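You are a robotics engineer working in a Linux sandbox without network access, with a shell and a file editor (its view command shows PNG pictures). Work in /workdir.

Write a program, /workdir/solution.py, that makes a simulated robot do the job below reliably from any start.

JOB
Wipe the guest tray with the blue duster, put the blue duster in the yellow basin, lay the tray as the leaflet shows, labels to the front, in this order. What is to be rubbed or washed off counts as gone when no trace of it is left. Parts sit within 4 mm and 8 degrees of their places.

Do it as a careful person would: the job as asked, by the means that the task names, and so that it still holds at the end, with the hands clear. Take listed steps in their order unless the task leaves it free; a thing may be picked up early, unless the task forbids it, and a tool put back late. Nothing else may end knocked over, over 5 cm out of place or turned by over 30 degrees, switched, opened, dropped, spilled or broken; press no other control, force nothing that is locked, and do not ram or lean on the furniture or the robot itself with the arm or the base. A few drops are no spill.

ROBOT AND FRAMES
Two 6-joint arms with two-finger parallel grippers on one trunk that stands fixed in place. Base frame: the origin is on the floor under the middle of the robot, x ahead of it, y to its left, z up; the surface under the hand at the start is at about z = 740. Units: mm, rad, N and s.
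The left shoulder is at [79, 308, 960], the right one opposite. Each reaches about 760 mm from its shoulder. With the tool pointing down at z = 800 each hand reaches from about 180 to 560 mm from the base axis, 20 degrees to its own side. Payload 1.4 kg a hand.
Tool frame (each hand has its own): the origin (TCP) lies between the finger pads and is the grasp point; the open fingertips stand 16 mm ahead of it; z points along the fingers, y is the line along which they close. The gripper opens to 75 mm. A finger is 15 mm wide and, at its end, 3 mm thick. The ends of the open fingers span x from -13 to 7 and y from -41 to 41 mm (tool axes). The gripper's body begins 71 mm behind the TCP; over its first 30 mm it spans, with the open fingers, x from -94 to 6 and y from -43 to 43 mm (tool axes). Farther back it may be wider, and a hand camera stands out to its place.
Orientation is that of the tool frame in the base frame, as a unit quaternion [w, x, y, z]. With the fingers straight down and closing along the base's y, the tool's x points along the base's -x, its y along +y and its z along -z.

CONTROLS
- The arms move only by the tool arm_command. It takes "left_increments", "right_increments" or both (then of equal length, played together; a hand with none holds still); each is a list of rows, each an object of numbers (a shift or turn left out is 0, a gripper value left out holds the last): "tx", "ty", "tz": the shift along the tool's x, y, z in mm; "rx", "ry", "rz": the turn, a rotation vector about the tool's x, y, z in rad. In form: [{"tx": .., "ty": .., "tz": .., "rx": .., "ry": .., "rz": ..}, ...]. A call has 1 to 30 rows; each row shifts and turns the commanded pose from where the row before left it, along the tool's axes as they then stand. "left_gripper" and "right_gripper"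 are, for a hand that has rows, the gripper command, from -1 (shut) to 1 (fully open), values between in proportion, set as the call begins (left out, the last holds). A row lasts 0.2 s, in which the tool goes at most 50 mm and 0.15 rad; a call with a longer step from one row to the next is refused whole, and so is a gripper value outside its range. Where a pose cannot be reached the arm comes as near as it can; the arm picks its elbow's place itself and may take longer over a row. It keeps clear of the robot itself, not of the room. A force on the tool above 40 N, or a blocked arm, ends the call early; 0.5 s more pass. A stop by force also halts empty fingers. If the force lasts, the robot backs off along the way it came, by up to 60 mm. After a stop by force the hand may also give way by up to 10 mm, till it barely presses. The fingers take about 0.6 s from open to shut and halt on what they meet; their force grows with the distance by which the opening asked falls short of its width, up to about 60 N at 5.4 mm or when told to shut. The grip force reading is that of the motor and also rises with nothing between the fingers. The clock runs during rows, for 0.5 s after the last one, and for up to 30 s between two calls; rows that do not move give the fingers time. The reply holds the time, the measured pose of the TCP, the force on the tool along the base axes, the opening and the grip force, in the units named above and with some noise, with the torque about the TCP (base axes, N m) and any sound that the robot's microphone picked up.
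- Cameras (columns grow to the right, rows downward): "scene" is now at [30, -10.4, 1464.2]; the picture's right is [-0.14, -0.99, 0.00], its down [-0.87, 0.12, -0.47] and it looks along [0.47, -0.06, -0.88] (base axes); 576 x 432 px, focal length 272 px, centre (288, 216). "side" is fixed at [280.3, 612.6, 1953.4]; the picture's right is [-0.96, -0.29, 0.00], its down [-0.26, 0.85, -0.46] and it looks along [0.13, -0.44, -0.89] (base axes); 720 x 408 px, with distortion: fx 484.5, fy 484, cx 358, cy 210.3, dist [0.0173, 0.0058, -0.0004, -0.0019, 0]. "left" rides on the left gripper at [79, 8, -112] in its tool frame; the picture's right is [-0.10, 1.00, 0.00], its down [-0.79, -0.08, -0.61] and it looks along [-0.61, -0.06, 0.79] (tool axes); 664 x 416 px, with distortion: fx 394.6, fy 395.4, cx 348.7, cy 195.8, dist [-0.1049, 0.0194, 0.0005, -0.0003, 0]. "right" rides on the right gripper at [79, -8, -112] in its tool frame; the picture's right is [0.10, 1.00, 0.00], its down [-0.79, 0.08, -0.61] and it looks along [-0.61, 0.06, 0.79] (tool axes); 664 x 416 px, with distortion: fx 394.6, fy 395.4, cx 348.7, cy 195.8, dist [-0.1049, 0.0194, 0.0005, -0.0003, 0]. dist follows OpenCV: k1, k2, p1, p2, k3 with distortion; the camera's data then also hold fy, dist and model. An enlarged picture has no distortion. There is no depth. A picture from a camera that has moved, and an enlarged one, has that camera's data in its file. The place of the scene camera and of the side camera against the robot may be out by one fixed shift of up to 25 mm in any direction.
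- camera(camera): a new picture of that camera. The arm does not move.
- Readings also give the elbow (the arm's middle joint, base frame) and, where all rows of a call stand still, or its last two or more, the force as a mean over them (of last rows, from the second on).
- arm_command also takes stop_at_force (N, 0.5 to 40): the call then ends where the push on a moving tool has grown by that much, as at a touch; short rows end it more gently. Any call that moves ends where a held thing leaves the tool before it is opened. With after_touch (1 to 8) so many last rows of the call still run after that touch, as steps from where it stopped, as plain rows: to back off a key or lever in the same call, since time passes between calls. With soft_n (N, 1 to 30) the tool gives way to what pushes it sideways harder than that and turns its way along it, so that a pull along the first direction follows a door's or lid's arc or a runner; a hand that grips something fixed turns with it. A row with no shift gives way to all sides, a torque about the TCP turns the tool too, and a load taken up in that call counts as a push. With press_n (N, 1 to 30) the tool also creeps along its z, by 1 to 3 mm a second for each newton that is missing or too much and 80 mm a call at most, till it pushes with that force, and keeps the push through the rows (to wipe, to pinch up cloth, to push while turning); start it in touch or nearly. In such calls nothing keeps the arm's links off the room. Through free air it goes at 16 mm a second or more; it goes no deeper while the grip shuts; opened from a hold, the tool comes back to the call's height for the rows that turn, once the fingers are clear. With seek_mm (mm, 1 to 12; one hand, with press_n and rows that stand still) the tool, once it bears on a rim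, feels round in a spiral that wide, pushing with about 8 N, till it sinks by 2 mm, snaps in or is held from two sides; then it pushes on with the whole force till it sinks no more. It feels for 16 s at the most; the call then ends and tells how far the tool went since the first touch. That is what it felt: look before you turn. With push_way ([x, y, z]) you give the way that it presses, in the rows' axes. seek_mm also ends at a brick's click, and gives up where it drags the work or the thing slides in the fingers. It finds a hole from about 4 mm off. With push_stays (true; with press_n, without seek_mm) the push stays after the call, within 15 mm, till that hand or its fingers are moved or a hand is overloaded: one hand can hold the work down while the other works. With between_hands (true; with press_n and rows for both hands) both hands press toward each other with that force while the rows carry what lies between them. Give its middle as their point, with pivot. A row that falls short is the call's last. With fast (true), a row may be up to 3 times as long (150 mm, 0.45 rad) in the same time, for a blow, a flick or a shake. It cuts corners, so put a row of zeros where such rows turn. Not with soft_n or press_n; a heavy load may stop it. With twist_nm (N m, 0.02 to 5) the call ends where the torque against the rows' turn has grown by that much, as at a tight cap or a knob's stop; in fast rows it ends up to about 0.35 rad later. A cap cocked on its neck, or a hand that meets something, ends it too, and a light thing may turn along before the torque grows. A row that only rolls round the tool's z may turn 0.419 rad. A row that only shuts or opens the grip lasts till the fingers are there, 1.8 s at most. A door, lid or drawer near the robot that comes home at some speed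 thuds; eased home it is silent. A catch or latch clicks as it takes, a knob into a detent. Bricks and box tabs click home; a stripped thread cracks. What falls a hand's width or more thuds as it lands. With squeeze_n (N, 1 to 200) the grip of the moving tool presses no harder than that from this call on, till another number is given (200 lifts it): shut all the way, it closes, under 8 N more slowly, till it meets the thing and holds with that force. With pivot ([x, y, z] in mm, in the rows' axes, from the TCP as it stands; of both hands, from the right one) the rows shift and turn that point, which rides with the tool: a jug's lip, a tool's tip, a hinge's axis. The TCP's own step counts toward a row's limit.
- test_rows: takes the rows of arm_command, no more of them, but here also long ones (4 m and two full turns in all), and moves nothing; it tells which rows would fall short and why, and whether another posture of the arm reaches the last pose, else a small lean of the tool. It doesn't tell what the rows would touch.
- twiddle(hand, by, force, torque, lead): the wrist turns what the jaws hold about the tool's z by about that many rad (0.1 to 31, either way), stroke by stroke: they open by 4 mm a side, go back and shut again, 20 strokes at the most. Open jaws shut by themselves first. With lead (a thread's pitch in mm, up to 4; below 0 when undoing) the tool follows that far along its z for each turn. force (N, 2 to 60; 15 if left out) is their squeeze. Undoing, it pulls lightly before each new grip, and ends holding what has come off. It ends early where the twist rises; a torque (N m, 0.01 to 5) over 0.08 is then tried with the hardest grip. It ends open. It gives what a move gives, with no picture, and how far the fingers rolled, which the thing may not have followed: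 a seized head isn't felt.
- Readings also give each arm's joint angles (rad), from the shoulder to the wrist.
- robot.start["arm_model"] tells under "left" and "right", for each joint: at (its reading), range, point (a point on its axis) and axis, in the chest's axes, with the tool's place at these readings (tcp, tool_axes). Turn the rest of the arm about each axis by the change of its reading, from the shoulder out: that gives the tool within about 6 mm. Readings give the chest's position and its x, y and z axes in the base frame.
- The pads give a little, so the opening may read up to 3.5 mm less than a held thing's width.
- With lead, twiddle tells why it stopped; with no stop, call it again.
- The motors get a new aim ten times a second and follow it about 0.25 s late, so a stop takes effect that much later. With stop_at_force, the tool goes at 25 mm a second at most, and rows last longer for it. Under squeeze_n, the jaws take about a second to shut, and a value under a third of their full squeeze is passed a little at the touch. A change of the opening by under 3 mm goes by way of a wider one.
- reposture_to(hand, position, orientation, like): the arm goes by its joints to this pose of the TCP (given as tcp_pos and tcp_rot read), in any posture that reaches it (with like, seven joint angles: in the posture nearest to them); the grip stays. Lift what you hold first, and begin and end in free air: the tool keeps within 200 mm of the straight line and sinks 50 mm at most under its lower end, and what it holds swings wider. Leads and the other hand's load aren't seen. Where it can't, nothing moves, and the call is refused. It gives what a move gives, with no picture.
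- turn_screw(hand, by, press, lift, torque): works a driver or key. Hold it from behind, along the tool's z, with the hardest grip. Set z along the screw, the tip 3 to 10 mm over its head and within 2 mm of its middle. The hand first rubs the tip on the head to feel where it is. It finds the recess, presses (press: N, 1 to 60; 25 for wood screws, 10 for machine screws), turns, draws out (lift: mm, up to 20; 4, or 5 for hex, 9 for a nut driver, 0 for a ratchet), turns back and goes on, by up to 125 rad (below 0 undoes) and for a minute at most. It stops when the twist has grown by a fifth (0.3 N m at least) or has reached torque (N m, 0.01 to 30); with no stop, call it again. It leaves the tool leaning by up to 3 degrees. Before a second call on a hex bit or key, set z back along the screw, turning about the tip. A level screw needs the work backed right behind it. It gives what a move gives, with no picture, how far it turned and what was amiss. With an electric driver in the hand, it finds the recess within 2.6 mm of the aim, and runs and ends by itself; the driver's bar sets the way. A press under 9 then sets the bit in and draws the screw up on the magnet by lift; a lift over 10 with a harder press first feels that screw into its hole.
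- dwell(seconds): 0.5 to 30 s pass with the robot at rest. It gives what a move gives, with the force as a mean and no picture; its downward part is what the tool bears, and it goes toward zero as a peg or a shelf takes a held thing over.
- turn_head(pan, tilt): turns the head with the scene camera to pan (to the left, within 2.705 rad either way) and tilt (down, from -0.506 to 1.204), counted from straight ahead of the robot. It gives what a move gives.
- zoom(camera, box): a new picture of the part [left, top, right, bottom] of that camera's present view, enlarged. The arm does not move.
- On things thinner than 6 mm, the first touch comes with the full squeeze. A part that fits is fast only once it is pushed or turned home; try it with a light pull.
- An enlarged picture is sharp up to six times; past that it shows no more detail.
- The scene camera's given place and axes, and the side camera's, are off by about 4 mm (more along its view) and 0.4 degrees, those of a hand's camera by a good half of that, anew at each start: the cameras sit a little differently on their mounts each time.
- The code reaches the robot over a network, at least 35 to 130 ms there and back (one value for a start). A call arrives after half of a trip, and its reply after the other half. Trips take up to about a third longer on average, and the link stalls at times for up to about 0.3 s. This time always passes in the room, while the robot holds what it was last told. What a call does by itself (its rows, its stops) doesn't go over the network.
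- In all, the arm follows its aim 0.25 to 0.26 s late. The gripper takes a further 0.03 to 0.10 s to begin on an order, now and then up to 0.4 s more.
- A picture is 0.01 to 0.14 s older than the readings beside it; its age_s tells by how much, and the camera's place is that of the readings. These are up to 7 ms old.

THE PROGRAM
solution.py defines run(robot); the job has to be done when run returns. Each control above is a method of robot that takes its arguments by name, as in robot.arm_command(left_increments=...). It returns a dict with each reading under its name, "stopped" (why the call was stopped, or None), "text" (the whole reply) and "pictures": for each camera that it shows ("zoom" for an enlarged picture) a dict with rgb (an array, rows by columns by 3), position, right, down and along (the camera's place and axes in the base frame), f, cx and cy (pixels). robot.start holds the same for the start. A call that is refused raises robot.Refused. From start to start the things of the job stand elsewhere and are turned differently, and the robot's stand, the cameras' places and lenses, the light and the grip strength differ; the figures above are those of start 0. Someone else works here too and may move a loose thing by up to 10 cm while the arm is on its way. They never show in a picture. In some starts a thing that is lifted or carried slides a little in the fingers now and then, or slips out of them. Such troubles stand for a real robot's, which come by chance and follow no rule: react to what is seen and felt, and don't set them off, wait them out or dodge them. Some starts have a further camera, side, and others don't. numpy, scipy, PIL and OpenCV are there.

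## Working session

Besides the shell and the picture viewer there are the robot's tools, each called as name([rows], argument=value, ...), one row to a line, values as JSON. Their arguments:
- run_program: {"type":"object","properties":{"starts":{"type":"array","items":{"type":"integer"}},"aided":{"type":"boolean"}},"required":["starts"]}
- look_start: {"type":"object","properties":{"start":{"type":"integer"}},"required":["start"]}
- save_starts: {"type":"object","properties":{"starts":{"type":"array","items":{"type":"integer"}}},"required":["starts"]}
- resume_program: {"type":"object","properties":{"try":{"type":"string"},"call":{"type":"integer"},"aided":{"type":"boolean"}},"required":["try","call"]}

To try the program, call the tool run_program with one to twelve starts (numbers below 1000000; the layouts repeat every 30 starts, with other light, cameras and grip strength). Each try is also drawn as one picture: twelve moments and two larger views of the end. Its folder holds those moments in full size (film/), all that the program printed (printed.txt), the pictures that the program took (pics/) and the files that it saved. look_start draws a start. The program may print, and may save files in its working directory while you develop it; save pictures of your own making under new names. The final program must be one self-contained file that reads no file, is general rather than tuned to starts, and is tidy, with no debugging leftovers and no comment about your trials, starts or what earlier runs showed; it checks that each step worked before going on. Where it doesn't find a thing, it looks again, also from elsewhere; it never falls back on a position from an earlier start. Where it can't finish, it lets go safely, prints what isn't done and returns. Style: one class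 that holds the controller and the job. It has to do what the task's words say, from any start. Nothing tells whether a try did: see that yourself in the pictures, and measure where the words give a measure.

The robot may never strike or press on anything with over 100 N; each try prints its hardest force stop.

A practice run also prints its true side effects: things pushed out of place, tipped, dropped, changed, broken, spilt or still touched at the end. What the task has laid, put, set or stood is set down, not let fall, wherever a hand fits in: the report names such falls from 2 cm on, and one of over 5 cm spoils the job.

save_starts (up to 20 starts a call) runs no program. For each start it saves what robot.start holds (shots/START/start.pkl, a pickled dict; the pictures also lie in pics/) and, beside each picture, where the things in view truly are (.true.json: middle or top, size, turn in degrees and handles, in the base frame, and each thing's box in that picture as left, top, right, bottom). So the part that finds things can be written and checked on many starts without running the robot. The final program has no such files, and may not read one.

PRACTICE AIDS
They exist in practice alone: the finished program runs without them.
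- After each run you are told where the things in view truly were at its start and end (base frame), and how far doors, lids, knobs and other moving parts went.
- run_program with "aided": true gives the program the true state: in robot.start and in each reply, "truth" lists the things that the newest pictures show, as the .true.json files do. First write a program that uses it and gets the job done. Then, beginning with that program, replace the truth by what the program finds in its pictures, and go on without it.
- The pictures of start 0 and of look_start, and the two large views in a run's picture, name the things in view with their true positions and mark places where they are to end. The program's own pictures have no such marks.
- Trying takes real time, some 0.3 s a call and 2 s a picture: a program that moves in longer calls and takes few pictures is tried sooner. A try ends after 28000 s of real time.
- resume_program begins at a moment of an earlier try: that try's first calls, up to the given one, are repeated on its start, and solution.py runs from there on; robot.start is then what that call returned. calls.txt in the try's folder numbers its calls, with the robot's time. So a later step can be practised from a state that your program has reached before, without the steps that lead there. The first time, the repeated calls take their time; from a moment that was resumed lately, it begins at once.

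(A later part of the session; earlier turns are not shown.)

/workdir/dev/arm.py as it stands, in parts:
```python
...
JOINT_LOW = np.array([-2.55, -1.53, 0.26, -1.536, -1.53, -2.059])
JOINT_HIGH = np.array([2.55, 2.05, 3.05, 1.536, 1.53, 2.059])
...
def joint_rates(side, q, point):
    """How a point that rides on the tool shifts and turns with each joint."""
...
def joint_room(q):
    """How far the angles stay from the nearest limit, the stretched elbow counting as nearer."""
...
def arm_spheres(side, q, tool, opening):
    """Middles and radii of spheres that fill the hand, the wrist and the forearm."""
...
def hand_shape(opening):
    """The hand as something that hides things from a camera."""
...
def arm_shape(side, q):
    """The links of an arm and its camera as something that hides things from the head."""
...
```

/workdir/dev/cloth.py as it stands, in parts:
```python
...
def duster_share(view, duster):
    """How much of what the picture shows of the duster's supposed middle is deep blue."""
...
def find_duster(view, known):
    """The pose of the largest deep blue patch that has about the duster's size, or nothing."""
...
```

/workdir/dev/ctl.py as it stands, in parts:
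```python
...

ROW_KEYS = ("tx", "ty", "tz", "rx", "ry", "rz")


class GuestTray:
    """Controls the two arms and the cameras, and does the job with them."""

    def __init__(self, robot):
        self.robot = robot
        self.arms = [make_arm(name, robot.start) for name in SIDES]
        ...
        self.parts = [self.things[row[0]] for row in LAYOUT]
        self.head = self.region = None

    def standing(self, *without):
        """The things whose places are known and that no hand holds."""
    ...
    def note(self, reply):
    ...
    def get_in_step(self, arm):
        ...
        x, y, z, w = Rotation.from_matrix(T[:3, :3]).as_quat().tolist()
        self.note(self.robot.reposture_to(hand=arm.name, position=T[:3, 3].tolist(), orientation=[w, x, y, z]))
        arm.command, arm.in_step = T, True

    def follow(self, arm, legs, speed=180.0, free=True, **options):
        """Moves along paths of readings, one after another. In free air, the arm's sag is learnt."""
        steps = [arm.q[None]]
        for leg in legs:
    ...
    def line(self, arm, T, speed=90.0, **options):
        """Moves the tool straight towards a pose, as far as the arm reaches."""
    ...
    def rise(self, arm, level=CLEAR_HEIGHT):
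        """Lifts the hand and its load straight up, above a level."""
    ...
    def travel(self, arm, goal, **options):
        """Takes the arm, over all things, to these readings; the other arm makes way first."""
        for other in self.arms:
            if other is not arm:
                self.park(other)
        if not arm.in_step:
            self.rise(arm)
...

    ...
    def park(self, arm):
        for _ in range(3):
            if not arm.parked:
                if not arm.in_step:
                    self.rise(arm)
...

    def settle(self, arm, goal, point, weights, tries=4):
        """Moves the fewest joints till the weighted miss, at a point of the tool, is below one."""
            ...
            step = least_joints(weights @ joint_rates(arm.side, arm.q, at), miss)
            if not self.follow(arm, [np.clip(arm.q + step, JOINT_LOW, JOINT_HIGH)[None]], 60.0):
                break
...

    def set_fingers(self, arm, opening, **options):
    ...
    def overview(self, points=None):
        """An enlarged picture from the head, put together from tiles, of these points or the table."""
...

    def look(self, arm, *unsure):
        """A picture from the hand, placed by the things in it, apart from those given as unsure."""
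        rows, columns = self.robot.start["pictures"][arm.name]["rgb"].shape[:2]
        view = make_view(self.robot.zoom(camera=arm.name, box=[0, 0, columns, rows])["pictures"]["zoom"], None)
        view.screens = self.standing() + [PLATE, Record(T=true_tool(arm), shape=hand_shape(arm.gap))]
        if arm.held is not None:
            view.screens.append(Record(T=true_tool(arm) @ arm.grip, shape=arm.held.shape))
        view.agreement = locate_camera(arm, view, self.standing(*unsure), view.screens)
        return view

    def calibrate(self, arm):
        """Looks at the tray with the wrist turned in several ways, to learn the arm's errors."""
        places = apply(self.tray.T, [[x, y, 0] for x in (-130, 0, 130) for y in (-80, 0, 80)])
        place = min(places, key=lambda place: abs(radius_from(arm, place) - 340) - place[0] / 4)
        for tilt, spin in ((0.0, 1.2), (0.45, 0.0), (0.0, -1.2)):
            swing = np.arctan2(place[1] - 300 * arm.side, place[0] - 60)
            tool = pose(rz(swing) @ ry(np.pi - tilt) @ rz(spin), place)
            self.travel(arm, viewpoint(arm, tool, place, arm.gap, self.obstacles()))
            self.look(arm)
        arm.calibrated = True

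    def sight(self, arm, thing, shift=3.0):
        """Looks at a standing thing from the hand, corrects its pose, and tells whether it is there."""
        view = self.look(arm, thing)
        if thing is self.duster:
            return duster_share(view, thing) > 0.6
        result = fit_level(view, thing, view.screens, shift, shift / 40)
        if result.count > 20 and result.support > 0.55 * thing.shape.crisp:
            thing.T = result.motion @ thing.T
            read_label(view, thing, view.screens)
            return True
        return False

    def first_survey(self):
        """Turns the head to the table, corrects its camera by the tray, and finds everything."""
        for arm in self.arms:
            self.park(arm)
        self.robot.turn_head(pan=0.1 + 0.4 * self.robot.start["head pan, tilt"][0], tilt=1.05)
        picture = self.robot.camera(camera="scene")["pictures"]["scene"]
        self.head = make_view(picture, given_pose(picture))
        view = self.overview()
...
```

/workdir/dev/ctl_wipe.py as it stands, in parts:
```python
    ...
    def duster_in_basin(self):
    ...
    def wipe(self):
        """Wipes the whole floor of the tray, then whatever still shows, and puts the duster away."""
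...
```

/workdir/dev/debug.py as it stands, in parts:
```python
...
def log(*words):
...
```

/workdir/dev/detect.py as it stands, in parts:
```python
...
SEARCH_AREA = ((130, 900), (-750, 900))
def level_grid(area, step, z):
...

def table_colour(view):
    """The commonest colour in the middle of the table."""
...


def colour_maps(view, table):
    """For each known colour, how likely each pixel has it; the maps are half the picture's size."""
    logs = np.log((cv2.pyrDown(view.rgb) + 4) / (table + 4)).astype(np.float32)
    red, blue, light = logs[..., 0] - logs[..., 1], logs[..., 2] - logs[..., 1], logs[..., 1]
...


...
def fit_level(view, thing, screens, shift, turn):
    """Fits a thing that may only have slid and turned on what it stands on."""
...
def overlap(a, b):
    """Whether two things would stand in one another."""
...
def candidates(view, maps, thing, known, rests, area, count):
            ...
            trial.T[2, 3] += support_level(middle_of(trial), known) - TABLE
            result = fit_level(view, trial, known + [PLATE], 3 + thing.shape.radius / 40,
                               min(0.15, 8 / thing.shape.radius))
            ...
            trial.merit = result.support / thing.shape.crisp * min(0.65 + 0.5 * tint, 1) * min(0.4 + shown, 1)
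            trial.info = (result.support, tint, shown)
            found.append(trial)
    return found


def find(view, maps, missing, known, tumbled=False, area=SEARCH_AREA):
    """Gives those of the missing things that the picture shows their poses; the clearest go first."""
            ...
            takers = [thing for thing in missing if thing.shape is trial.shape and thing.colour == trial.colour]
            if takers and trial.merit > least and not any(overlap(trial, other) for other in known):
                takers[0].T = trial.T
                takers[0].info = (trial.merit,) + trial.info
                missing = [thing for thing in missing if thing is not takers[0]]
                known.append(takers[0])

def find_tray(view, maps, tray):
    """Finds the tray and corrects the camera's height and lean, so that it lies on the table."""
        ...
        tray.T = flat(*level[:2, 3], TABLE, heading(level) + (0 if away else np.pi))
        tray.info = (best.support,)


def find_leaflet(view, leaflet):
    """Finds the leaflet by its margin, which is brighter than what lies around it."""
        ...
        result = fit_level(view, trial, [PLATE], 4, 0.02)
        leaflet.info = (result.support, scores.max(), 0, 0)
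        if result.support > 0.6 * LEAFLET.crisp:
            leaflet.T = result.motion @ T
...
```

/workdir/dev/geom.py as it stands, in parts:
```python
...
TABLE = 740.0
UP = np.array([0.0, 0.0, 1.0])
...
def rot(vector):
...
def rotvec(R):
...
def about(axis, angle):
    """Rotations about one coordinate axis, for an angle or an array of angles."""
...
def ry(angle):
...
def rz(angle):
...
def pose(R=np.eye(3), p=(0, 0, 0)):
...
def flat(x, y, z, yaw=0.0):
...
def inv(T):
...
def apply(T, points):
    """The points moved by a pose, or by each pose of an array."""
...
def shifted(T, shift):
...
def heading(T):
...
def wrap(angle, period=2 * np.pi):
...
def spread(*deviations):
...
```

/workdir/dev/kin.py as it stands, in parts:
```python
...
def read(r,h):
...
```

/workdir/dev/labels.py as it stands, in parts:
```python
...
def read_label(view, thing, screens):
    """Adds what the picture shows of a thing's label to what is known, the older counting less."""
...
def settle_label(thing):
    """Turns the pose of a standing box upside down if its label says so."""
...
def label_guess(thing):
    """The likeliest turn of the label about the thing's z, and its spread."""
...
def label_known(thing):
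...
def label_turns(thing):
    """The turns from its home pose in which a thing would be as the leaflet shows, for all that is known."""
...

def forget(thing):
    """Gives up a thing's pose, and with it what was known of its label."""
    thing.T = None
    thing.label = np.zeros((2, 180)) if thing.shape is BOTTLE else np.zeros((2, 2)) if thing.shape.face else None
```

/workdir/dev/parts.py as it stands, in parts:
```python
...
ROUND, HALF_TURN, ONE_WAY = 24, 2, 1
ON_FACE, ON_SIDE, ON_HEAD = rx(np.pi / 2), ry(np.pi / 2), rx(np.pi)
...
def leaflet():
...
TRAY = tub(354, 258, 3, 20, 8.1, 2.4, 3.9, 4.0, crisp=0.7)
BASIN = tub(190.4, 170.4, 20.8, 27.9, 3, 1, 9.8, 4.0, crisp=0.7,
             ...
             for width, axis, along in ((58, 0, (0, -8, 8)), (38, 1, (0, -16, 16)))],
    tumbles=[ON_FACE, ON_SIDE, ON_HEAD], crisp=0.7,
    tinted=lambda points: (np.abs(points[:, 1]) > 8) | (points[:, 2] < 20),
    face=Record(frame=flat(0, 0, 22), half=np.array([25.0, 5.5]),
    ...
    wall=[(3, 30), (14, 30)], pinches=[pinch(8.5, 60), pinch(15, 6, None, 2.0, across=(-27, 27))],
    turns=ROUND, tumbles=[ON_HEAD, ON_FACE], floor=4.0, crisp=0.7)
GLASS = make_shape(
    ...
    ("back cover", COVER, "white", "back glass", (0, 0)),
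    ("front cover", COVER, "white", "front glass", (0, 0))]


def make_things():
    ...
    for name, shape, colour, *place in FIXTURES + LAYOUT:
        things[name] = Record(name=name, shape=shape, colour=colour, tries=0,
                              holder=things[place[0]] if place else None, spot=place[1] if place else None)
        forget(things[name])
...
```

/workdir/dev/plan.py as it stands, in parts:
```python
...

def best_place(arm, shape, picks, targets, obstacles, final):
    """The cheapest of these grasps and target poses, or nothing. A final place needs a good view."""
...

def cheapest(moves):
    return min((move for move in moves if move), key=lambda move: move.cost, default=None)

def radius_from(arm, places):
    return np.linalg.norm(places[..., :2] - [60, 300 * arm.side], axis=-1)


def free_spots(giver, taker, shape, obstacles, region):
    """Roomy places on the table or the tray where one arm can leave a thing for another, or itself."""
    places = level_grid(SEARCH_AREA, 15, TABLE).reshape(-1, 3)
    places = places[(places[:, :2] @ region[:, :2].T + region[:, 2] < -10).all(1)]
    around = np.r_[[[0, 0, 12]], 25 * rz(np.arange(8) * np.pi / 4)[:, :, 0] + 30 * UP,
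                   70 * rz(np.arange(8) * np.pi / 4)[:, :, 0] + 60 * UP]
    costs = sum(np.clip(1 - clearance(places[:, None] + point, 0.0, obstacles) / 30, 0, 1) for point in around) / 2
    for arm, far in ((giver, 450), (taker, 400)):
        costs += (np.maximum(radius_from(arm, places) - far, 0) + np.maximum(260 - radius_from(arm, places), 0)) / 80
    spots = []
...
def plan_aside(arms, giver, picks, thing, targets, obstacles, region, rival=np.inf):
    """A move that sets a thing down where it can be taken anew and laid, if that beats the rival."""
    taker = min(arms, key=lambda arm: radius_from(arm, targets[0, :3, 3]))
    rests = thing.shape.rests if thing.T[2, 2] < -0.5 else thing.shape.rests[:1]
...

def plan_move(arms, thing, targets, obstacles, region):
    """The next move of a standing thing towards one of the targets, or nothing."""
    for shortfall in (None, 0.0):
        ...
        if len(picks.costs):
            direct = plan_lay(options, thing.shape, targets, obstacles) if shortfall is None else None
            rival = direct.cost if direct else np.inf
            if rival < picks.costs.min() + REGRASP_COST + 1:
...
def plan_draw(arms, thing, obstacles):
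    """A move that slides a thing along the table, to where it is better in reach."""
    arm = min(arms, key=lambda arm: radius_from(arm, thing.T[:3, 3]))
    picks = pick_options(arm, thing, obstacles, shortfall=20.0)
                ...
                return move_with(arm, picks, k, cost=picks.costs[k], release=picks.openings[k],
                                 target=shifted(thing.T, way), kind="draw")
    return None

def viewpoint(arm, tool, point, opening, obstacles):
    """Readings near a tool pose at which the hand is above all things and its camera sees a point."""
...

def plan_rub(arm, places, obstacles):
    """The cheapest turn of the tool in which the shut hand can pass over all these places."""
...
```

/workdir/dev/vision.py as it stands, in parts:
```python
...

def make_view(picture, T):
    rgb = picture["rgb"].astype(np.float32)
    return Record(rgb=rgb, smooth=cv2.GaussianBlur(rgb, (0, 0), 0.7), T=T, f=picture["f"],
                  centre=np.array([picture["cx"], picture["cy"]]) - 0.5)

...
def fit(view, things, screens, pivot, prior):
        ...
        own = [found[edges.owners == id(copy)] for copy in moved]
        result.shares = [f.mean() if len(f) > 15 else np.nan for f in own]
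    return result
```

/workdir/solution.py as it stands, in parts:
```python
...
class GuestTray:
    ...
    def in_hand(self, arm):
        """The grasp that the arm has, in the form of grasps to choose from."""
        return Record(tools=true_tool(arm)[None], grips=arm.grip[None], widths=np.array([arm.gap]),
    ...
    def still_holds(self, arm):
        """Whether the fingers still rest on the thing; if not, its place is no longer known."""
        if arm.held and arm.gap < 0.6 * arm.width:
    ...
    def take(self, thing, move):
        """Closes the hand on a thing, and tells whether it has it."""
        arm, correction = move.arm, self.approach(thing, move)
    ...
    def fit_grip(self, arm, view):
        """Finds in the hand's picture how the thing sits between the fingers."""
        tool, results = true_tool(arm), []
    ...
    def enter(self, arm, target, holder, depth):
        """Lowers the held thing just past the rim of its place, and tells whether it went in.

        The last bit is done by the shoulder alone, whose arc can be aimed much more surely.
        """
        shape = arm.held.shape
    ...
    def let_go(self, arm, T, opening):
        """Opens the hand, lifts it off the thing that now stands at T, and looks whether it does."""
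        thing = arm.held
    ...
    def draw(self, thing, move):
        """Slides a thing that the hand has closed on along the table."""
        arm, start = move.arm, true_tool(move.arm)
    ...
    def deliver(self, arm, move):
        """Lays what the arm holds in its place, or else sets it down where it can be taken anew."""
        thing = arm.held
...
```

```bash
cd /workdir && python3 - <<'E'
def sub(p,a,b,n=1):
    s=open(p).read(); assert s.count(a)>=1,(p,a); open(p,'w').write(s.replace(a,b) if n==0 else s.replace(a,b,n))
def between(p,a,b,new):
    s=open(p).read(); i=s.index(a); j=s.index(b,i) if b else len(s); open(p,'w').write(s[:i]+new+s[j:])
P='dev/plan.py'
between(P,'def best_place(','def cheapest(','''def best_place(arm, shape, picks, targets, obstacles, final, drop=0.0):
    """The cheapest of these grasps and target poses, or nothing.

    A final place needs a good view. Where the fingers have no room, the thing is let go a little above.
    """
    pick, target = (k.ravel() for k in np.indices((len(picks.costs), len(targets))))
    tools = shifted(targets[target] @ inv(picks.grips)[pick], drop * UP)
    grazing = np.clip(0.55 + tools[:, 2, :3] @ LENS_AXIS, 0, 1)
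    costs = picks.costs[pick] + (8 / shape.play if final else 1) * grazing + drop / 3
    costs += reach_costs(arm, tools, rise_over(targets[0], shape, obstacles) + 35)
    order = np.argsort(costs)[:np.isfinite(costs).sum()]
    best = None
    for batch in np.array_split(order, len(order) // 80 + 1)[:12]:
        if not len(batch) or best and best.cost < costs[batch[0]] + 0.3:
            break
        tight, openings = room_costs(arm, tools[batch], picks.widths[pick[batch]],
                                     ((20, 0), (12, 0.2), (6, 0.6)), obstacles, [])
        k = np.argmin(costs[batch] + tight)
        if costs[batch[k]] + tight[k] < (best.cost if best else np.inf):
            best = move_with(arm, picks, pick[batch[k]], cost=costs[batch[k]] + tight[k], release=openings[k],
                             target=targets[target[batch[k]]], drop=drop, kind="lay" if final else "set aside")
    if best is None and len(order) and drop < 6 and (shape is SOAP or len(picks.costs) == 1):
        return best_place(arm, shape, picks, targets, obstacles, final, drop + 2)
    return best


''')
between(P,'def viewpoint(','def plan_rub(','''def viewpoint(arm, point, obstacles, tool=None, outlooks=(380 * UP,)):
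    """Readings at which the hand is above all things and its camera sees a point, or nothing.

    They are near to those of a tool pose, if that is given; else the camera is near to an outlook,
    which is counted from the point.
    """
    swing = np.arctan2(point[1] - 300 * arm.side, point[0] - 60)
    R = [rz(swing + turn) @ ry(np.pi - tilt) for tilt in (-0.3, 0, 0.3, 0.6) for turn in np.arange(-2, 2.1, 0.5)]
    if tool is not None:
        R += [rot(share * np.cross(tool[:3, 2], -UP) + turn * UP) @ tool[:3, :3]
              for share in (0, 0.3, 0.6, 1.0) for turn in (0, -0.4, 0.4, -0.9, 0.9)]
    R = np.array(R)
    seen = arm.mount[:3, 3] + np.outer([190, 230, 270, 310, 350, 400, 460], [-0.39, 0.0, 0.92])
    tools = pose(R[:, None], point - np.einsum("rij,dj->rdi", R, seen)).reshape(-1, 4, 4)
    q = readings_for(arm, tools)
    tools, q = tools[joint_room(q) > 0.04], q[joint_room(q) > 0.04]
    if not len(q):
        return None
    if tool is None:
        costs = np.linalg.norm(apply(tools, arm.mount[:3, 3])[:, None] - point - outlooks, axis=-1).min(1) / 60
    else:
        costs = (np.linalg.norm(np.nan_to_num(q - readings_for(arm, tool)), axis=1)
                 + np.linalg.norm(tools[:, :3, 3] - point, axis=1) / 100)
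    points, radii = arm_spheres(arm.side, q, tools, arm.gap)
    costs += np.maximum(CLEAR_HEIGHT - (points[..., 2] - radii).min(1), 0) / 8
    return q[np.argmin(costs + np.maximum(20 - clearance(points, radii, obstacles), 0))]


''')
sub(P,'''def radius_from(arm, places):
    return np.linalg.norm(places[..., :2] - [60, 300 * arm.side], axis=-1)
''','''def radius_from(arm, places):
    return np.linalg.norm(places[..., :2] - [60, 300 * arm.side], axis=-1)


def nearest(arms, place):
    return min(arms, key=lambda arm: radius_from(arm, place))


def places_within(region, margin, step):
    """Places on the table that lie within a convex region, grown by a margin."""
    places = level_grid(SEARCH_AREA, step, TABLE).reshape(-1, 3)
    return places[(places[:, :2] @ region[:, :2].T + region[:, 2] < margin).all(1)]
''')
sub(P,'''    places = level_grid(SEARCH_AREA, 15, TABLE).reshape(-1, 3)
    places = places[(places[:, :2] @ region[:, :2].T + region[:, 2] < -10).all(1)]
''','''    places = places_within(region, -10, 15)
''')
sub(P,"taker = min(arms, key=lambda arm: radius_from(arm, targets[0, :3, 3]))","taker = nearest(arms, targets[0, :3, 3])")
sub(P,"arm = min(arms, key=lambda arm: radius_from(arm, thing.T[:3, 3]))","arm = nearest(arms, thing.T[:3, 3])")
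sub(P,'''def plan_move(arms, thing, targets, obstacles, region):
    """The next move of a standing thing towards one of the targets, or nothing."""''','''def plan_move(arms, thing, targets, obstacles, region, ready=True):
    """The next move of a standing thing towards one of the targets; if it is not ready for them, aside."""''')
sub(P,"if shortfall is None else None\n            rival","if ready and shortfall is None else None\n            rival")
sub(P,'''target=shifted(thing.T, way), kind="draw")''','''target=shifted(thing.T, way), drop=0.0, kind="draw")''')
D='dev/detect.py'
between(D,'def table_colour(','def colour_maps(','''def table_colour(view, screens=()):
    """The commonest colour in the middle of the table, where nothing stands on it or hides it."""
    places = level_grid(((230, 740), (-520, 680)), 8, TABLE).reshape(-1, 3)
    pixels = project(view, places)[0]
    shown = in_frame(view, pixels) & unobstructed(view.T[:3, 3], places, np.zeros(len(places)), screens)
    for thing in screens:
        if thing.shape is TRAY or thing.shape is BASIN:
            shown &= distance(places, thing.shape.solids[1], thing.T) > 20
    colours = sample(view.smooth, pixels[None, shown if shown.sum() > 50 else slice(None)])[0]
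    typical = np.median(colours, 0)
    for reach in (0.3, 0.2, 0.15):
        misses = np.abs(np.log((colours + 4) / (typical + 4))).max(1)
        typical = np.median(colours[misses <= max(reach, misses.min())], 0)
    return typical


''')
sub(D,'''def colour_maps(view, table):
    """For each known colour, how likely each pixel has it; the maps are half the picture's size."""
    logs = np.log((cv2.pyrDown(view.rgb) + 4) / (table + 4))''','''def colour_maps(view, screens=()):
    """For each known colour, how likely each pixel has it; the maps are half the picture's size."""
    logs = np.log((cv2.pyrDown(view.rgb) + 4) / (table_colour(view, screens) + 4))''')
sub(D,"result = fit_level(view, trial, known + [PLATE], 3","result = fit_level(view, trial, known + view.blinds, 3")
sub(D,"            trial.info = (result.support, tint, shown)\n","")
sub(D,"                takers[0].info = (trial.merit,) + trial.info\n","")
sub(D,"        tray.info = (best.support,)\n","")
sub(D,"        leaflet.info = (result.support, scores.max(), 0, 0)\n","")
sub(D,'''            if takers and trial.merit > least and not any(overlap(trial, other) for other in known):
''','''            if (takers and trial.merit > least and not any(overlap(trial, other) for other in known)
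                    and sum(np.linalg.norm(place - middle_of(trial)) < 15 for place in takers[0].missed_at) < 2):
''')
sub('dev/vision.py','''    return Record(rgb=rgb, smooth=cv2.GaussianBlur(rgb, (0, 0), 0.7), T=T, f=picture["f"],
                  centre=''','''    return Record(rgb=rgb, smooth=cv2.GaussianBlur(rgb, (0, 0), 0.7), T=T, f=picture["f"], blinds=[PLATE],
                  centre=''')
sub('dev/vision.py','''def make_view(picture, T):
''','''def make_view(picture, T):
    """A picture with its camera's pose; its blinds are the parts of the robot that hide things in it."""
''')
sub('dev/vision.py',"if len(f) > 15 else np.nan","if len(f) > 45 else np.nan")
A='dev/parts.py'
sub(A,"colour=colour, tries=0,\n","colour=colour, T=None, tries=0, alarms=0, searches=0, missed_at=[],\n")
sub(A,'''    tumbles=[ON_FACE, ON_SIDE, ON_HEAD], crisp=0.7,
''','''    tumbles=[ON_FACE, ON_SIDE, ON_HEAD], play=6.0, crisp=0.7,
''')
sub(A,'''    ("front cover", COVER, "white", "front glass", (0, 0))]
''','''    ("front cover", COVER, "white", "front glass", (0, 0))]
LAYOUT_STEPS = (5, 8, 12, 15, 17)
''')
L='dev/labels.py'
sub(L,"    thing.T = None\n","    thing.last, thing.T = thing.T, None\n")
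sub(L,'''def forget(thing):''','''def label_outlooks(thing):
    """Places, counted from a thing, from which a camera would learn most about its label."""
    if thing.shape is BOTTLE:
        ways = -rz(label_guess(thing)[0] + np.array([-1.1, 1.1]))[:, :, 1]
    else:
        ways = np.outer([-1, 1], thing.shape.face.frame[:3, 2])
    return 170 * (ways @ thing.T[:3, :3].T + UP)


def forget(thing):''')
C='dev/ctl.py'
sub(C,'''        self.note(self.robot.reposture_to(hand=arm.name, position=T[:3, 3].tolist(), orientation=[w, x, y, z]))
        arm.command, arm.in_step = T, True
''','''        try:
            self.note(self.robot.reposture_to(hand=arm.name, position=T[:3, 3].tolist(), orientation=[w, x, y, z]))
            arm.command, arm.in_step = T, True
        except self.robot.Refused:
            arm.command = T
''')
sub(C,'''        for other in self.arms:
            if other is not arm:
                self.park(other)
        if not arm.in_step:''','''        if goal is None or not np.isfinite(goal).all():
            return False
        for other in self.arms:
            if other is not arm:
                self.park(other)
        if not arm.in_step:''')
sub(C,"            if not arm.parked:\n","            if not arm.parked and not arm.held:\n")
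sub(C,'''            if not self.follow(arm, [np.clip(arm.q + step, JOINT_LOW, JOINT_HIGH)[None]], 60.0):''','''            step *= 0.12 / max(np.abs(step).max(), 0.12)
            if not self.follow(arm, [np.clip(arm.q + step, JOINT_LOW, JOINT_HIGH)[None]], 60.0):''')
sub(C,"        self.head = self.region = None\n","        self.head = self.region = None\n        self.wiped = self.stowed = self.disturbed = False\n")
between(C,'    def look(self',None,'''    def look(self, arm, *unsure):
        """A picture from the hand, placed by the things in it, apart from those given as unsure.

        If one of these landmarks does not show, the table counts as disturbed until the next survey.
        """
        rows, columns = self.robot.start["pictures"][arm.name]["rgb"].shape[:2]
        view = make_view(self.robot.zoom(camera=arm.name, box=[0, 0, columns, rows])["pictures"]["zoom"], None)
        view.blinds.append(Record(T=true_tool(arm), shape=hand_shape(arm.gap)))
        view.screens = self.standing() + view.blinds
        if arm.held is not None:
            view.screens.append(Record(T=true_tool(arm) @ arm.grip, shape=arm.held.shape))
        landmarks = self.standing(*unsure)
        view.agreement = locate_camera(arm, view, landmarks, view.screens)
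        for thing, share in zip(landmarks, view.agreement.shares):
            if arm.calibrated and share < 0.25 * thing.shape.crisp and thing.alarms < 2:
                thing.alarms += 1
                self.disturbed = True
        return view

    def calibrate(self, arm):
        """Looks at the tray with the wrist turned in several ways, to learn the arm's errors."""
        places = apply(self.tray.T, [[x, y, 0] for x in (-130, 0, 130) for y in (-80, 0, 80)])
        place = min(places, key=lambda place: abs(radius_from(arm, place) - 340) - place[0] / 4)
        for _ in range(0 if arm.calibrated else 2):
            good = 0
            for tilt, spin in ((0.0, 1.2), (0.45, 0.0), (0.0, -1.2)):
                swing = np.arctan2(place[1] - 300 * arm.side, place[0] - 60)
                tool = pose(rz(swing) @ ry(np.pi - tilt) @ rz(spin), place)
                self.travel(arm, viewpoint(arm, place, self.obstacles(), tool))
                good += self.look(arm).agreement.support > 0.48
            if good == 3:
                break
            self.survey()
        arm.calibrated = True

    def riders(self, thing):
        """The parts that sit in their places in a thing."""
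        return [part for part in self.parts if part.holder is thing and part.T is not None and thing.T is not None
                and not any(part is arm.held for arm in self.arms)
                and np.linalg.norm(part.T[:3, 3] - home_pose(part)[:3, 3]) < 15]

    def correct(self, thing, motion):
        """Moves what is known of a thing's pose, and that of all that sits in it."""
        for rider in self.riders(thing):
            self.correct(rider, motion)
        thing.T = motion @ thing.T

    def sight(self, arm, thing, shift=3.0):
        """Looks at a standing thing from the hand and corrects its pose; if it is not there, forgets it."""
        view = self.look(arm, thing)
        if thing is self.duster:
            there = duster_share(view, thing) > 0.6
        else:
            for width in (shift, 7.0):
                result = fit_level(view, thing, view.screens, width, width / 40)
                there = result.count > 20 and result.support > (0.55 if width == shift else 0.7) * thing.shape.crisp
                if there:
                    self.correct(thing, result.motion)
                    read_label(view, thing, view.screens)
                    break
        if not there:
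            thing.missed_at.append(middle_of(thing))
            forget(thing)
        return there

    def visit(self, thing, **options):
        """Takes the nearer hand to where it sees a thing, and looks at it."""
        arm = nearest(self.arms, middle_of(thing))
        self.calibrate(arm)
        return (thing.T is not None and self.travel(arm, viewpoint(arm, middle_of(thing), self.obstacles(), **options))
                and self.sight(arm, thing))

    def first_survey(self):
        """Turns the head to the table, corrects its camera by the tray, and finds everything."""
        for arm in self.arms:
            self.park(arm)
        for pan in (0.1 + 0.4 * self.robot.start["head pan, tilt"][0], 0.0, 0.35, -0.3):
            self.robot.turn_head(pan=pan, tilt=1.05)
            picture = self.robot.camera(camera="scene")["pictures"]["scene"]
            self.head = make_view(picture, given_pose(picture))
            view = self.overview()
            find_tray(view, colour_maps(view), self.tray)
            if self.tray.T is not None:
                self.head.T = view.T
                find_leaflet(view, self.things["leaflet"])
                self.survey(view)
                outlines = [apply(thing.T, thing.shape.skin[:, :3]) for thing in self.standing(self.things["leaflet"])]
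                self.region = ConvexHull(np.vstack(outlines)[:, :2]).equations
                self.search()
                return True
        return False

    def survey(self, view=None):
        """Checks from the head that everything is where it is thought to be, and finds what is not."""
        if view is None:
            for arm in self.arms:
                self.park(arm)
            view = self.overview()
        for arm in (arm for arm in self.arms if arm.held):
            view.blinds += [Record(T=np.eye(4), shape=arm_shape(arm.side, arm.q + joint_offsets(arm))),
                            Record(T=true_tool(arm), shape=hand_shape(arm.gap)),
                            Record(T=true_tool(arm) @ arm.grip, shape=arm.held.shape)]
        self.disturbed = False
        for thing in self.standing(self.duster, self.things["leaflet"]):
            result = fit_level(view, thing, self.standing() + view.blinds, 2.0, 0.03)
            if result.count < 25 or result.support > 0.55 * thing.shape.crisp:
                if np.linalg.norm(result.step[:3]) > 3.5 or thing is self.tray:
                    self.correct(thing, result.motion)
            elif thing is self.tray:
                self.follow_tray(view)
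            else:
                forget(thing)
        for part in self.missing(self.parts):
            trial = part.holder.T is not None and Record(shape=part.shape, T=home_pose(part))
            result = trial and fit_level(view, trial, self.standing() + view.blinds, 1.5, 0.03)
            if result and result.count > 25 and result.support > 0.75 * part.shape.crisp:
                part.T = result.motion @ trial.T
        self.find_missing(view, SEARCH_AREA)
        if not any(arm.held is self.duster for arm in self.arms):
            self.duster.T = find_duster(view, self.standing())
        for thing in self.standing():
            read_label(view, thing, self.standing() + view.blinds)
        return view

    def follow_tray(self, view):
        """Finds the tray anew, after it has been moved."""
        trial = Record(shape=TRAY, T=None)
        find_tray(Record(**vars(view)), colour_maps(view), trial)
        if trial.T is not None:
            T = fit_level(view, trial, view.blinds, 3.0, 0.01).motion @ trial.T
            turn = wrap(heading(T) - heading(self.tray.T), np.pi)
            self.correct(self.tray, flat(*T[:3, 3], heading(self.tray.T) + turn) @ inv(self.tray.T))

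    def missing(self, things):
        return [thing for thing in things if thing.T is None and not any(thing is arm.held for arm in self.arms)]

    def find_missing(self, view, area):
        maps = self.missing([self.basin] + self.parts) and colour_maps(view, self.standing() + view.blinds)
        for group, tumbled in (([self.basin], False), (self.parts, False), (self.parts, True)):
            if self.missing(group):
                find(view, maps, self.missing(group), self.standing(self.duster), tumbled, area)

    def search(self):
        """Looks from the hands for what the head has not found: where it was, in the shadows, elsewhere."""
        sought = [thing for thing in self.missing([self.basin] + self.parts) if thing.searches < 3]
        for thing in sought:
            thing.searches += 1
            if thing.last is not None:
                thing.T = thing.last
                self.visit(thing, outlooks=(250 * UP,))
        places = places_within(self.region, 110, 25) + 8 * UP
        places = places[(clearance(places[:, None], 0.0, self.obstacles()) > 5)
                        & (np.minimum(*(radius_from(arm, places) for arm in self.arms)) < 760)]
        hidden_by_parts, hidden_by_leaflet = (
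            ~unobstructed(self.head.T[:3, 3], places, np.zeros(len(places)), screens)
            for screens in (self.standing(self.things["leaflet"]), self.standing(*self.parts)))
        unseen = 0.03 + hidden_by_parts + 0.1 * hidden_by_leaflet
        near = np.linalg.norm(places[:, None] - places, axis=-1) < 150
        for _ in range(12):
            if not self.missing(sought):
                break
            k = np.argmax(near @ unseen)
            arm = nearest(self.arms, places[k])
            self.calibrate(arm)
            if self.travel(arm, viewpoint(arm, places[k], self.obstacles())):
                view = self.look(arm)
                self.find_missing(view, places[k, :2, None] + [-220, 220])
                unseen[near[k] & in_frame(view, project(view, places)[0], 30)
                       & unobstructed(view.T[:3, 3], places, np.zeros(len(places)), view.screens)] = 0
            unseen[near[k]] *= 0.3
''')
E
cat > dev/ctl_lay.py <<'E'

    # ------------------------------------------------------------ taking and putting

    def in_hand(self, arm):
        """The grasp that the arm has, in the form of grasps to choose from."""
        return Record(tools=true_tool(arm)[None], grips=arm.grip[None], widths=np.array([arm.gap]),
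                      openings=np.array([arm.gap]), costs=np.zeros(1))

    def still_holds(self, arm):
        """Whether the fingers still rest on the thing; if not, its place is no longer known."""
        if arm.held and arm.gap < 0.6 * arm.width:
            forget(arm.held)
            arm.held.last, arm.held = None, None
        return arm.held is not None

    def approach(self, thing, move):
        """Brings the open hand over a thing, looking twice; returns how far that is from its planned pose."""
        arm, planned, turn = move.arm, thing.T, label_turns(thing)[0]
        self.calibrate(arm)
        top = apply(planned, thing.shape.skin[:, :3])[:, 2].max()
        for near in (False, True):
            if thing.T is None:
                return None
            tool, before = thing.T @ inv(planned) @ move.tool, thing.T
            if near:
                q = readings_for(arm, tool)
                arrived = joint_room(q) > -0.02 and self.travel(
                    arm, ascent(arm, q, underside(arm, q) + top + 22 - tool[2, 3])[-1], opening=move.opening)
            else:
                arrived = self.travel(arm, viewpoint(arm, middle_of(thing), self.obstacles(), tool))
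            if (not arrived or not self.sight(arm, thing) or self.disturbed
                    or np.linalg.norm(thing.T[:3, 3] - before[:3, 3]) > (12 if near else 7)
                    or abs(wrap(label_turns(thing)[0] - turn)) > 0.3):
                return None
        return thing.T @ inv(planned)

    def take(self, thing, move):
        """Closes the hand on a thing, and tells whether it has it."""
        arm, correction = move.arm, self.approach(thing, move)
        if correction is None:
            return False
        tool = correction @ move.tool
        if thing is self.duster:
            self.line(arm, shifted(tool, -4 * UP), 60.0, free=False)
        elif self.line(arm, tool, 70.0):
            self.settle(arm, tool, PAD, tolerances(2.2, 2.2, 0.05, 0.05), 3)
        else:
            self.rise(arm)
            self.disturbed = True
            return False
        self.set_fingers(arm, 0.0, squeeze_n=thing.shape.squeeze)
        width = 10.0 if thing is self.duster else move.width
        if not 0.6 * width - 1 < arm.gap < width + 8:
            self.set_fingers(arm, move.opening)
            self.rise(arm)
            self.disturbed = True
            return False
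        miss = inv(true_tool(arm)) @ tool
        arm.held, arm.width, arm.source = thing, arm.gap, thing.T
        arm.grip = arm.first_grip = pose(ry(rotvec(miss[:3, :3])[1]), miss[:3, 3] * [1, 0, 1]) @ move.grip
        return True

    def fit_grip(self, arm, view):
        """Finds in the hand's picture how the thing sits between the fingers."""
        tool, results = true_tool(arm), []
        axes = np.kron(np.eye(2), tool[:3, :3])
        for prior in (spread(1.2, 1.2, 1.0, 0.012, 0.02, 0.02), spread(6, 1.5, 7, 0.02, 0.16, 0.03)):
            trial = Record(shape=arm.held.shape, T=tool @ arm.first_grip)
            results.append(fit(view, [trial], view.screens[:-1], apply(tool, PAD), axes @ prior @ axes.T))
        slid = results[1].support > max(results[0].support + 0.1, 0.6 * arm.held.shape.crisp)
        arm.grip = inv(tool) @ results[int(slid)].motion @ tool @ arm.first_grip
        if slid:
            arm.first_grip = arm.grip
        arm.held.T = tool @ arm.grip
        read_label(view, arm.held, view.screens[:-1])
        return results

    def inspect(self, arm, move):
        """Looks at the held thing and at its place; false if either is not as the move was planned for."""
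        thing = arm.held
        holder = thing.holder if move.kind == "lay" and thing.holder is not self.tray else None
        view = self.look(arm, holder)
        if thing is self.duster:
            return not self.disturbed
        self.fit_grip(arm, view)
        if holder:
            result = fit_level(view, holder, view.screens, 1.5, 0.02)
            if result.count > 20 and result.support < 0.45 * holder.shape.crisp:
                self.disturbed = True
            else:
                self.correct(holder, result.motion)
        change = between(move.target @ inv(move.grip), self.aim(thing, move) @ inv(arm.grip))
        return not self.disturbed and np.linalg.norm(change[:3]) < 12 and np.linalg.norm(change[3:]) < 0.2

    @staticmethod
    def aim(thing, move):
        """The move's target, after what has since been seen of the thing's holder and label."""
        if move.kind != "lay":
            return move.target
        home, turns = home_pose(thing), label_turns(thing)
        return home @ pose(rz(turns[0] if len(turns) == 1 else heading(inv(home) @ move.target)))

    def enter(self, arm, move, depth):
        """Lowers the held thing just past the rim of its place, and tells whether it went in.

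        The last bit is done by the shoulder alone, whose arc can be aimed much more surely.
        """
        play = 0.45 * arm.held.shape.play
        for _ in range(6):
            if not self.inspect(arm, move):
                return None
            target = self.aim(arm.held, move)
            mouth = readings_for(arm, shifted(target, depth * UP) @ inv(arm.grip))
            if not joint_room(mouth) > -0.03:
                return None
            arc = joint_rates(arm.side, mouth, target[:3, 3] + depth * UP)[:3, 1]
            sink = np.array([0, -1 / arc[2], 0, 0, 0, 0])
            weights = tolerances(play, 2.0, 0.03, 0.02)
            weights[:2, 2] = -arc[:2] / arc[2] / play
            if self.settle(arm, true_tool(arm, mouth - 5.5 * sink), arm.grip[:3, 3], weights) == 0:
                break
        above = apply(true_tool(arm), arm.grip[:3, 3])[2] - target[2, 3] - depth
        self.follow(arm, [(arm.q + (above + 4.5) * sink)[None]], 30.0, free=False)
        self.line(arm, shifted(target, max(depth - 11, move.drop) * UP) @ inv(arm.grip), 40.0, free=False)
        return apply(true_tool(arm), arm.grip[:3, 3])[2] < target[2, 3] + depth - 5

    def insert(self, arm, move, depth):
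        """Puts the held thing down to the bottom of a close-fitting place, with several attempts."""
        for _ in range(5):
            entered = self.enter(arm, move, depth)
            if not self.still_holds(arm):
                break
            if entered:
                self.line(arm, shifted(self.aim(arm.held, move), (move.drop - 1.5) * UP) @ inv(arm.grip), 45.0, free=False)
                return True
            self.line(arm, shifted(true_tool(arm), 12 * UP), free=False)
            if entered is None:
                break
        return False

    def hover(self, arm, move):
        """Brings the held thing to just above its place, where nothing drags on it as it is lined up."""
        for step in range(4):
            if not self.inspect(arm, move):
                return False
            tool = shifted(self.aim(arm.held, move), max(move.drop, 3.0) * UP) @ inv(arm.grip)
            if step == 0:
                self.line(arm, tool)
            if self.settle(arm, tool, arm.grip[:3, 3], tolerances(1.0, 2.0, 0.03, 0.012)) == 0 and step:
                break
        return True

    def put(self, move):
        """Carries the held thing to the move's target and sets it down; false if that did not come about."""
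        arm, thing = move.arm, move.arm.held
        depth = rise_over(move.target, thing.shape, self.obstacles(self.tray))
        q = readings_for(arm, move.target @ inv(arm.grip))
        arrived = joint_room(q) > -0.03 and self.travel(arm, ascent(arm, q, underside(arm, q) + depth + 22)[-1])
        if not self.still_holds(arm) or not arrived:
            return False
        if move.kind != "lay":
            done = self.inspect(arm, move)
            if done:
                height = 3.0 if thing is self.duster else move.drop - 1.0
                self.line(arm, shifted(move.target, height * UP) @ inv(arm.grip), 45.0, free=False)
        else:
            done = self.insert(arm, move, depth) if thing.shape.play < 2.5 else self.hover(arm, move)
        if self.still_holds(arm) and done:
            self.let_go(arm, self.aim(thing, move), move.release)
        return done

    def let_go(self, arm, T, opening):
        """Opens the hand, lifts it off the thing that now stands at T, and looks whether it does."""
        thing = arm.held
        self.set_fingers(arm, opening)
        arm.held, thing.T = None, T
        top = apply(T, thing.shape.skin[:, :3])[:, 2].max()
        self.rise(arm, underside(arm, arm.q) + top + 28 - true_tool(arm)[2, 3])
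        self.sight(arm, thing, 2.0)

    def give_back(self, arm):
        """Lowers the held thing where it was taken from until it touches, and lets go."""
        q = readings_for(arm, arm.source @ inv(arm.grip))
        if joint_room(q) > -0.03:
            self.travel(arm, ascent(arm, q, underside(arm, q) + 45)[-1])
        if self.still_holds(arm):
            height = lowest(arm.held.shape, true_tool(arm) @ arm.grip) - TABLE
            self.line(arm, shifted(true_tool(arm), -height * UP), 30.0, free=False, stop_at_force=6)
            self.let_go(arm, arm.source, arm.gap + 14)

    def draw(self, thing, move):
        """Slides a thing that the hand has closed on along the table."""
        arm, start = move.arm, true_tool(move.arm)
        way = move.target[:3, 3] - thing.T[:3, 3]
        self.line(arm, shifted(start, 0.15 * way + 2 * UP), 30.0, free=False)
        self.line(arm, shifted(start, way + UP), 50.0, free=False)
        self.let_go(arm, move.target, move.release)

    # ------------------------------------------------------------ laying the tray

    def in_place(self, thing, slack=1.0):
        """Whether a part sits in its holder as the leaflet shows, for all that is known."""
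        if thing.T is None or thing.holder.T is None or not upright(thing.T):
            return False
        miss = inv(home_pose(thing)) @ thing.T
        turns = label_turns(thing)
        turn = 0.0 if len(turns) == ROUND else np.abs(wrap(turns - heading(miss))).min()
        return (np.linalg.norm(miss[:2, 3]) < (2.4 if thing.shape.play > 2 else 4.0) * slack and abs(miss[2, 3]) < 3
                and turn < (0.03 if thing.shape.radius > 90 else 0.09) * slack)

    def ready(self, thing):
        """Whether the holder of a part is there to take it."""
        return thing.holder is self.tray or self.ready(thing.holder) and self.in_place(thing.holder, 6.0)

    def targets(self, thing):
        """The poses in which a thing would sit as the leaflet shows."""
        return (home_pose(thing) if self.ready(thing) else due_pose(thing)) @ pose(rz(label_turns(thing)))

    def deliver(self, arm, move):
        """Lays what the arm holds in its place, or else sets it down where it can be taken anew."""
        thing = arm.held
        for attempt in range(6):
            if not self.still_holds(arm):
                return
            if self.disturbed:
                self.rise(arm)
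                self.survey()
            picks, targets, obstacles, plan = self.in_hand(arm), self.targets(thing), self.obstacles(), None
            if move.kind == "lay" and attempt < 3 and self.ready(thing):
                plan = plan_lay([(arm, picks)], thing.shape, targets, obstacles)
            elif move.kind != "lay" and attempt == 0:
                plan = best_place(arm, thing.shape, picks, move.target[None], obstacles, False)
            plan = plan or plan_aside(self.arms, arm, picks, thing, targets, obstacles, self.region)
            if not plan or self.put(plan):
                break
        if self.still_holds(arm):
            self.give_back(arm)

    def shift(self, thing, ready):
        """Makes the next move with a part, towards its place or else aside; false if none can be planned."""
        move = plan_move(self.arms, thing, self.targets(thing), self.obstacles(thing), self.region, ready)
        if move and self.take(thing, move):
            if move.kind == "draw":
                self.draw(thing, move)
            else:
                self.deliver(move.arm, move)
        return move is not None

    def lay(self, thing):
        """One step towards having a part in its place: finding it, reading it, making room, or moving it."""
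        thing.tries += 1
        if self.disturbed or thing.T is None:
            self.survey()
            self.search()
        for _ in range(2):
            if thing.T is not None and not label_known(thing):
                self.visit(thing, outlooks=label_outlooks(thing))
        if thing.T is None or not self.ready(thing) or self.in_place(thing):
            return
        settle_label(thing)
        home = Record(shape=thing.shape, T=home_pose(thing))
        loose = [part for part in self.standing(thing) if part.holder and not self.in_place(part, 6.0)]
        intruders = [part for part in loose if overlap(home, part)]
        if intruders or not self.shift(thing, True):
            loose.sort(key=lambda part: np.linalg.norm(middle_of(part) - middle_of(thing)))
            if not any(self.shift(part, False) for part in intruders or loose[:3]):
                self.disturbed = True

    def laid(self, thing):
        """Whether a part needs no more work; one that carries others is not lifted again."""
        return self.in_place(thing, 1.0 + thing.tries / 10) and (label_known(thing) or thing.tries > 4) or any(self.riders(thing))

    def lay_tray(self):
        """Lays the parts step by step, and checks all from the head after each step."""
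        for count in LAYOUT_STEPS:
            for _ in range(4):
                waiting = [part for part in self.parts[:count] if not self.laid(part) and part.tries < MOST_TRIES]
                for part in waiting:
                    while self.ready(part) and not self.laid(part) and part.tries < MOST_TRIES:
                        self.lay(part)
                if waiting:
                    self.survey()
                    self.search()
E
cat > dev/ctl_job.py <<'E'

    # ------------------------------------------------------------ the job

    def work(self):
        if self.first_survey() and self.basin.T is not None:
            self.wipe()
            if self.stowed:
                self.lay_tray()

    def finish(self):
        """Empties the hands and takes them clear."""
        for arm in self.arms:
            if self.still_holds(arm):
                self.give_back(arm)
            self.park(arm)

    def left_undone(self):
        if self.tray.T is None:
            return ["everything: the tray was not found"]
        return (["wiping the tray"] * (not self.wiped) + ["putting the duster in the basin"] * (not self.duster_in_basin())
                + [f"laying the {part.name}" for part in self.parts if not self.in_place(part, 1.6)])


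def run(robot):
    job = GuestTray(robot)
    try:
        job.work()
    except robot.Refused as refusal:
        print("Stopped early, as a call was refused:", refusal)
    job.finish()
    undone = job.left_undone()
    print("Not done: " + ", ".join(undone) if undone else "Done: tray wiped, duster in the basin, tray laid.")
E
python3 - <<'E'
def sub(p,a,b):
    s=open(p).read(); assert a in s,(p,a); open(p,'w').write(s.replace(a,b,1))
C='/workdir/dev/ctl.py'
sub(C,'ROW_KEYS = ("tx", "ty", "tz", "rx", "ry", "rz")\n','''ROW_KEYS = ("tx", "ty", "tz", "rx", "ry", "rz")
MOST_TRIES = 9


def tolerances(sideways, height, lean, turn):
    """Weights under which a miss by one of these amounts counts as one."""
    return np.diag(1 / np.array([sideways, sideways, height, lean, lean, turn]))
''')
sub('/workdir/dev/parts.py','turns=ROUND, tumbles=[ON_HEAD, ON_FACE], floor=4.0, crisp=0.7)','turns=ROUND, tumbles=[ON_HEAD, ON_FACE], floor=4.0, crisp=0.7)')
E
cat dev/ctl_wipe.py | sed -n 1,12p
```

```text
    # ------------------------------------------------------------ wiping

    def move_duster(self, arm, targets):
        """Lays the duster, which the arm holds, down at one of these poses."""
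        move = best_place(arm, DUSTER, self.in_hand(arm), targets, self.obstacles(), False)
        if move:
            move.release = 55.0
            self.put(move)

    def fetch_duster(self, arm):
        """Gets the duster into this hand, by way of the tray if only the other arm reaches it."""
```

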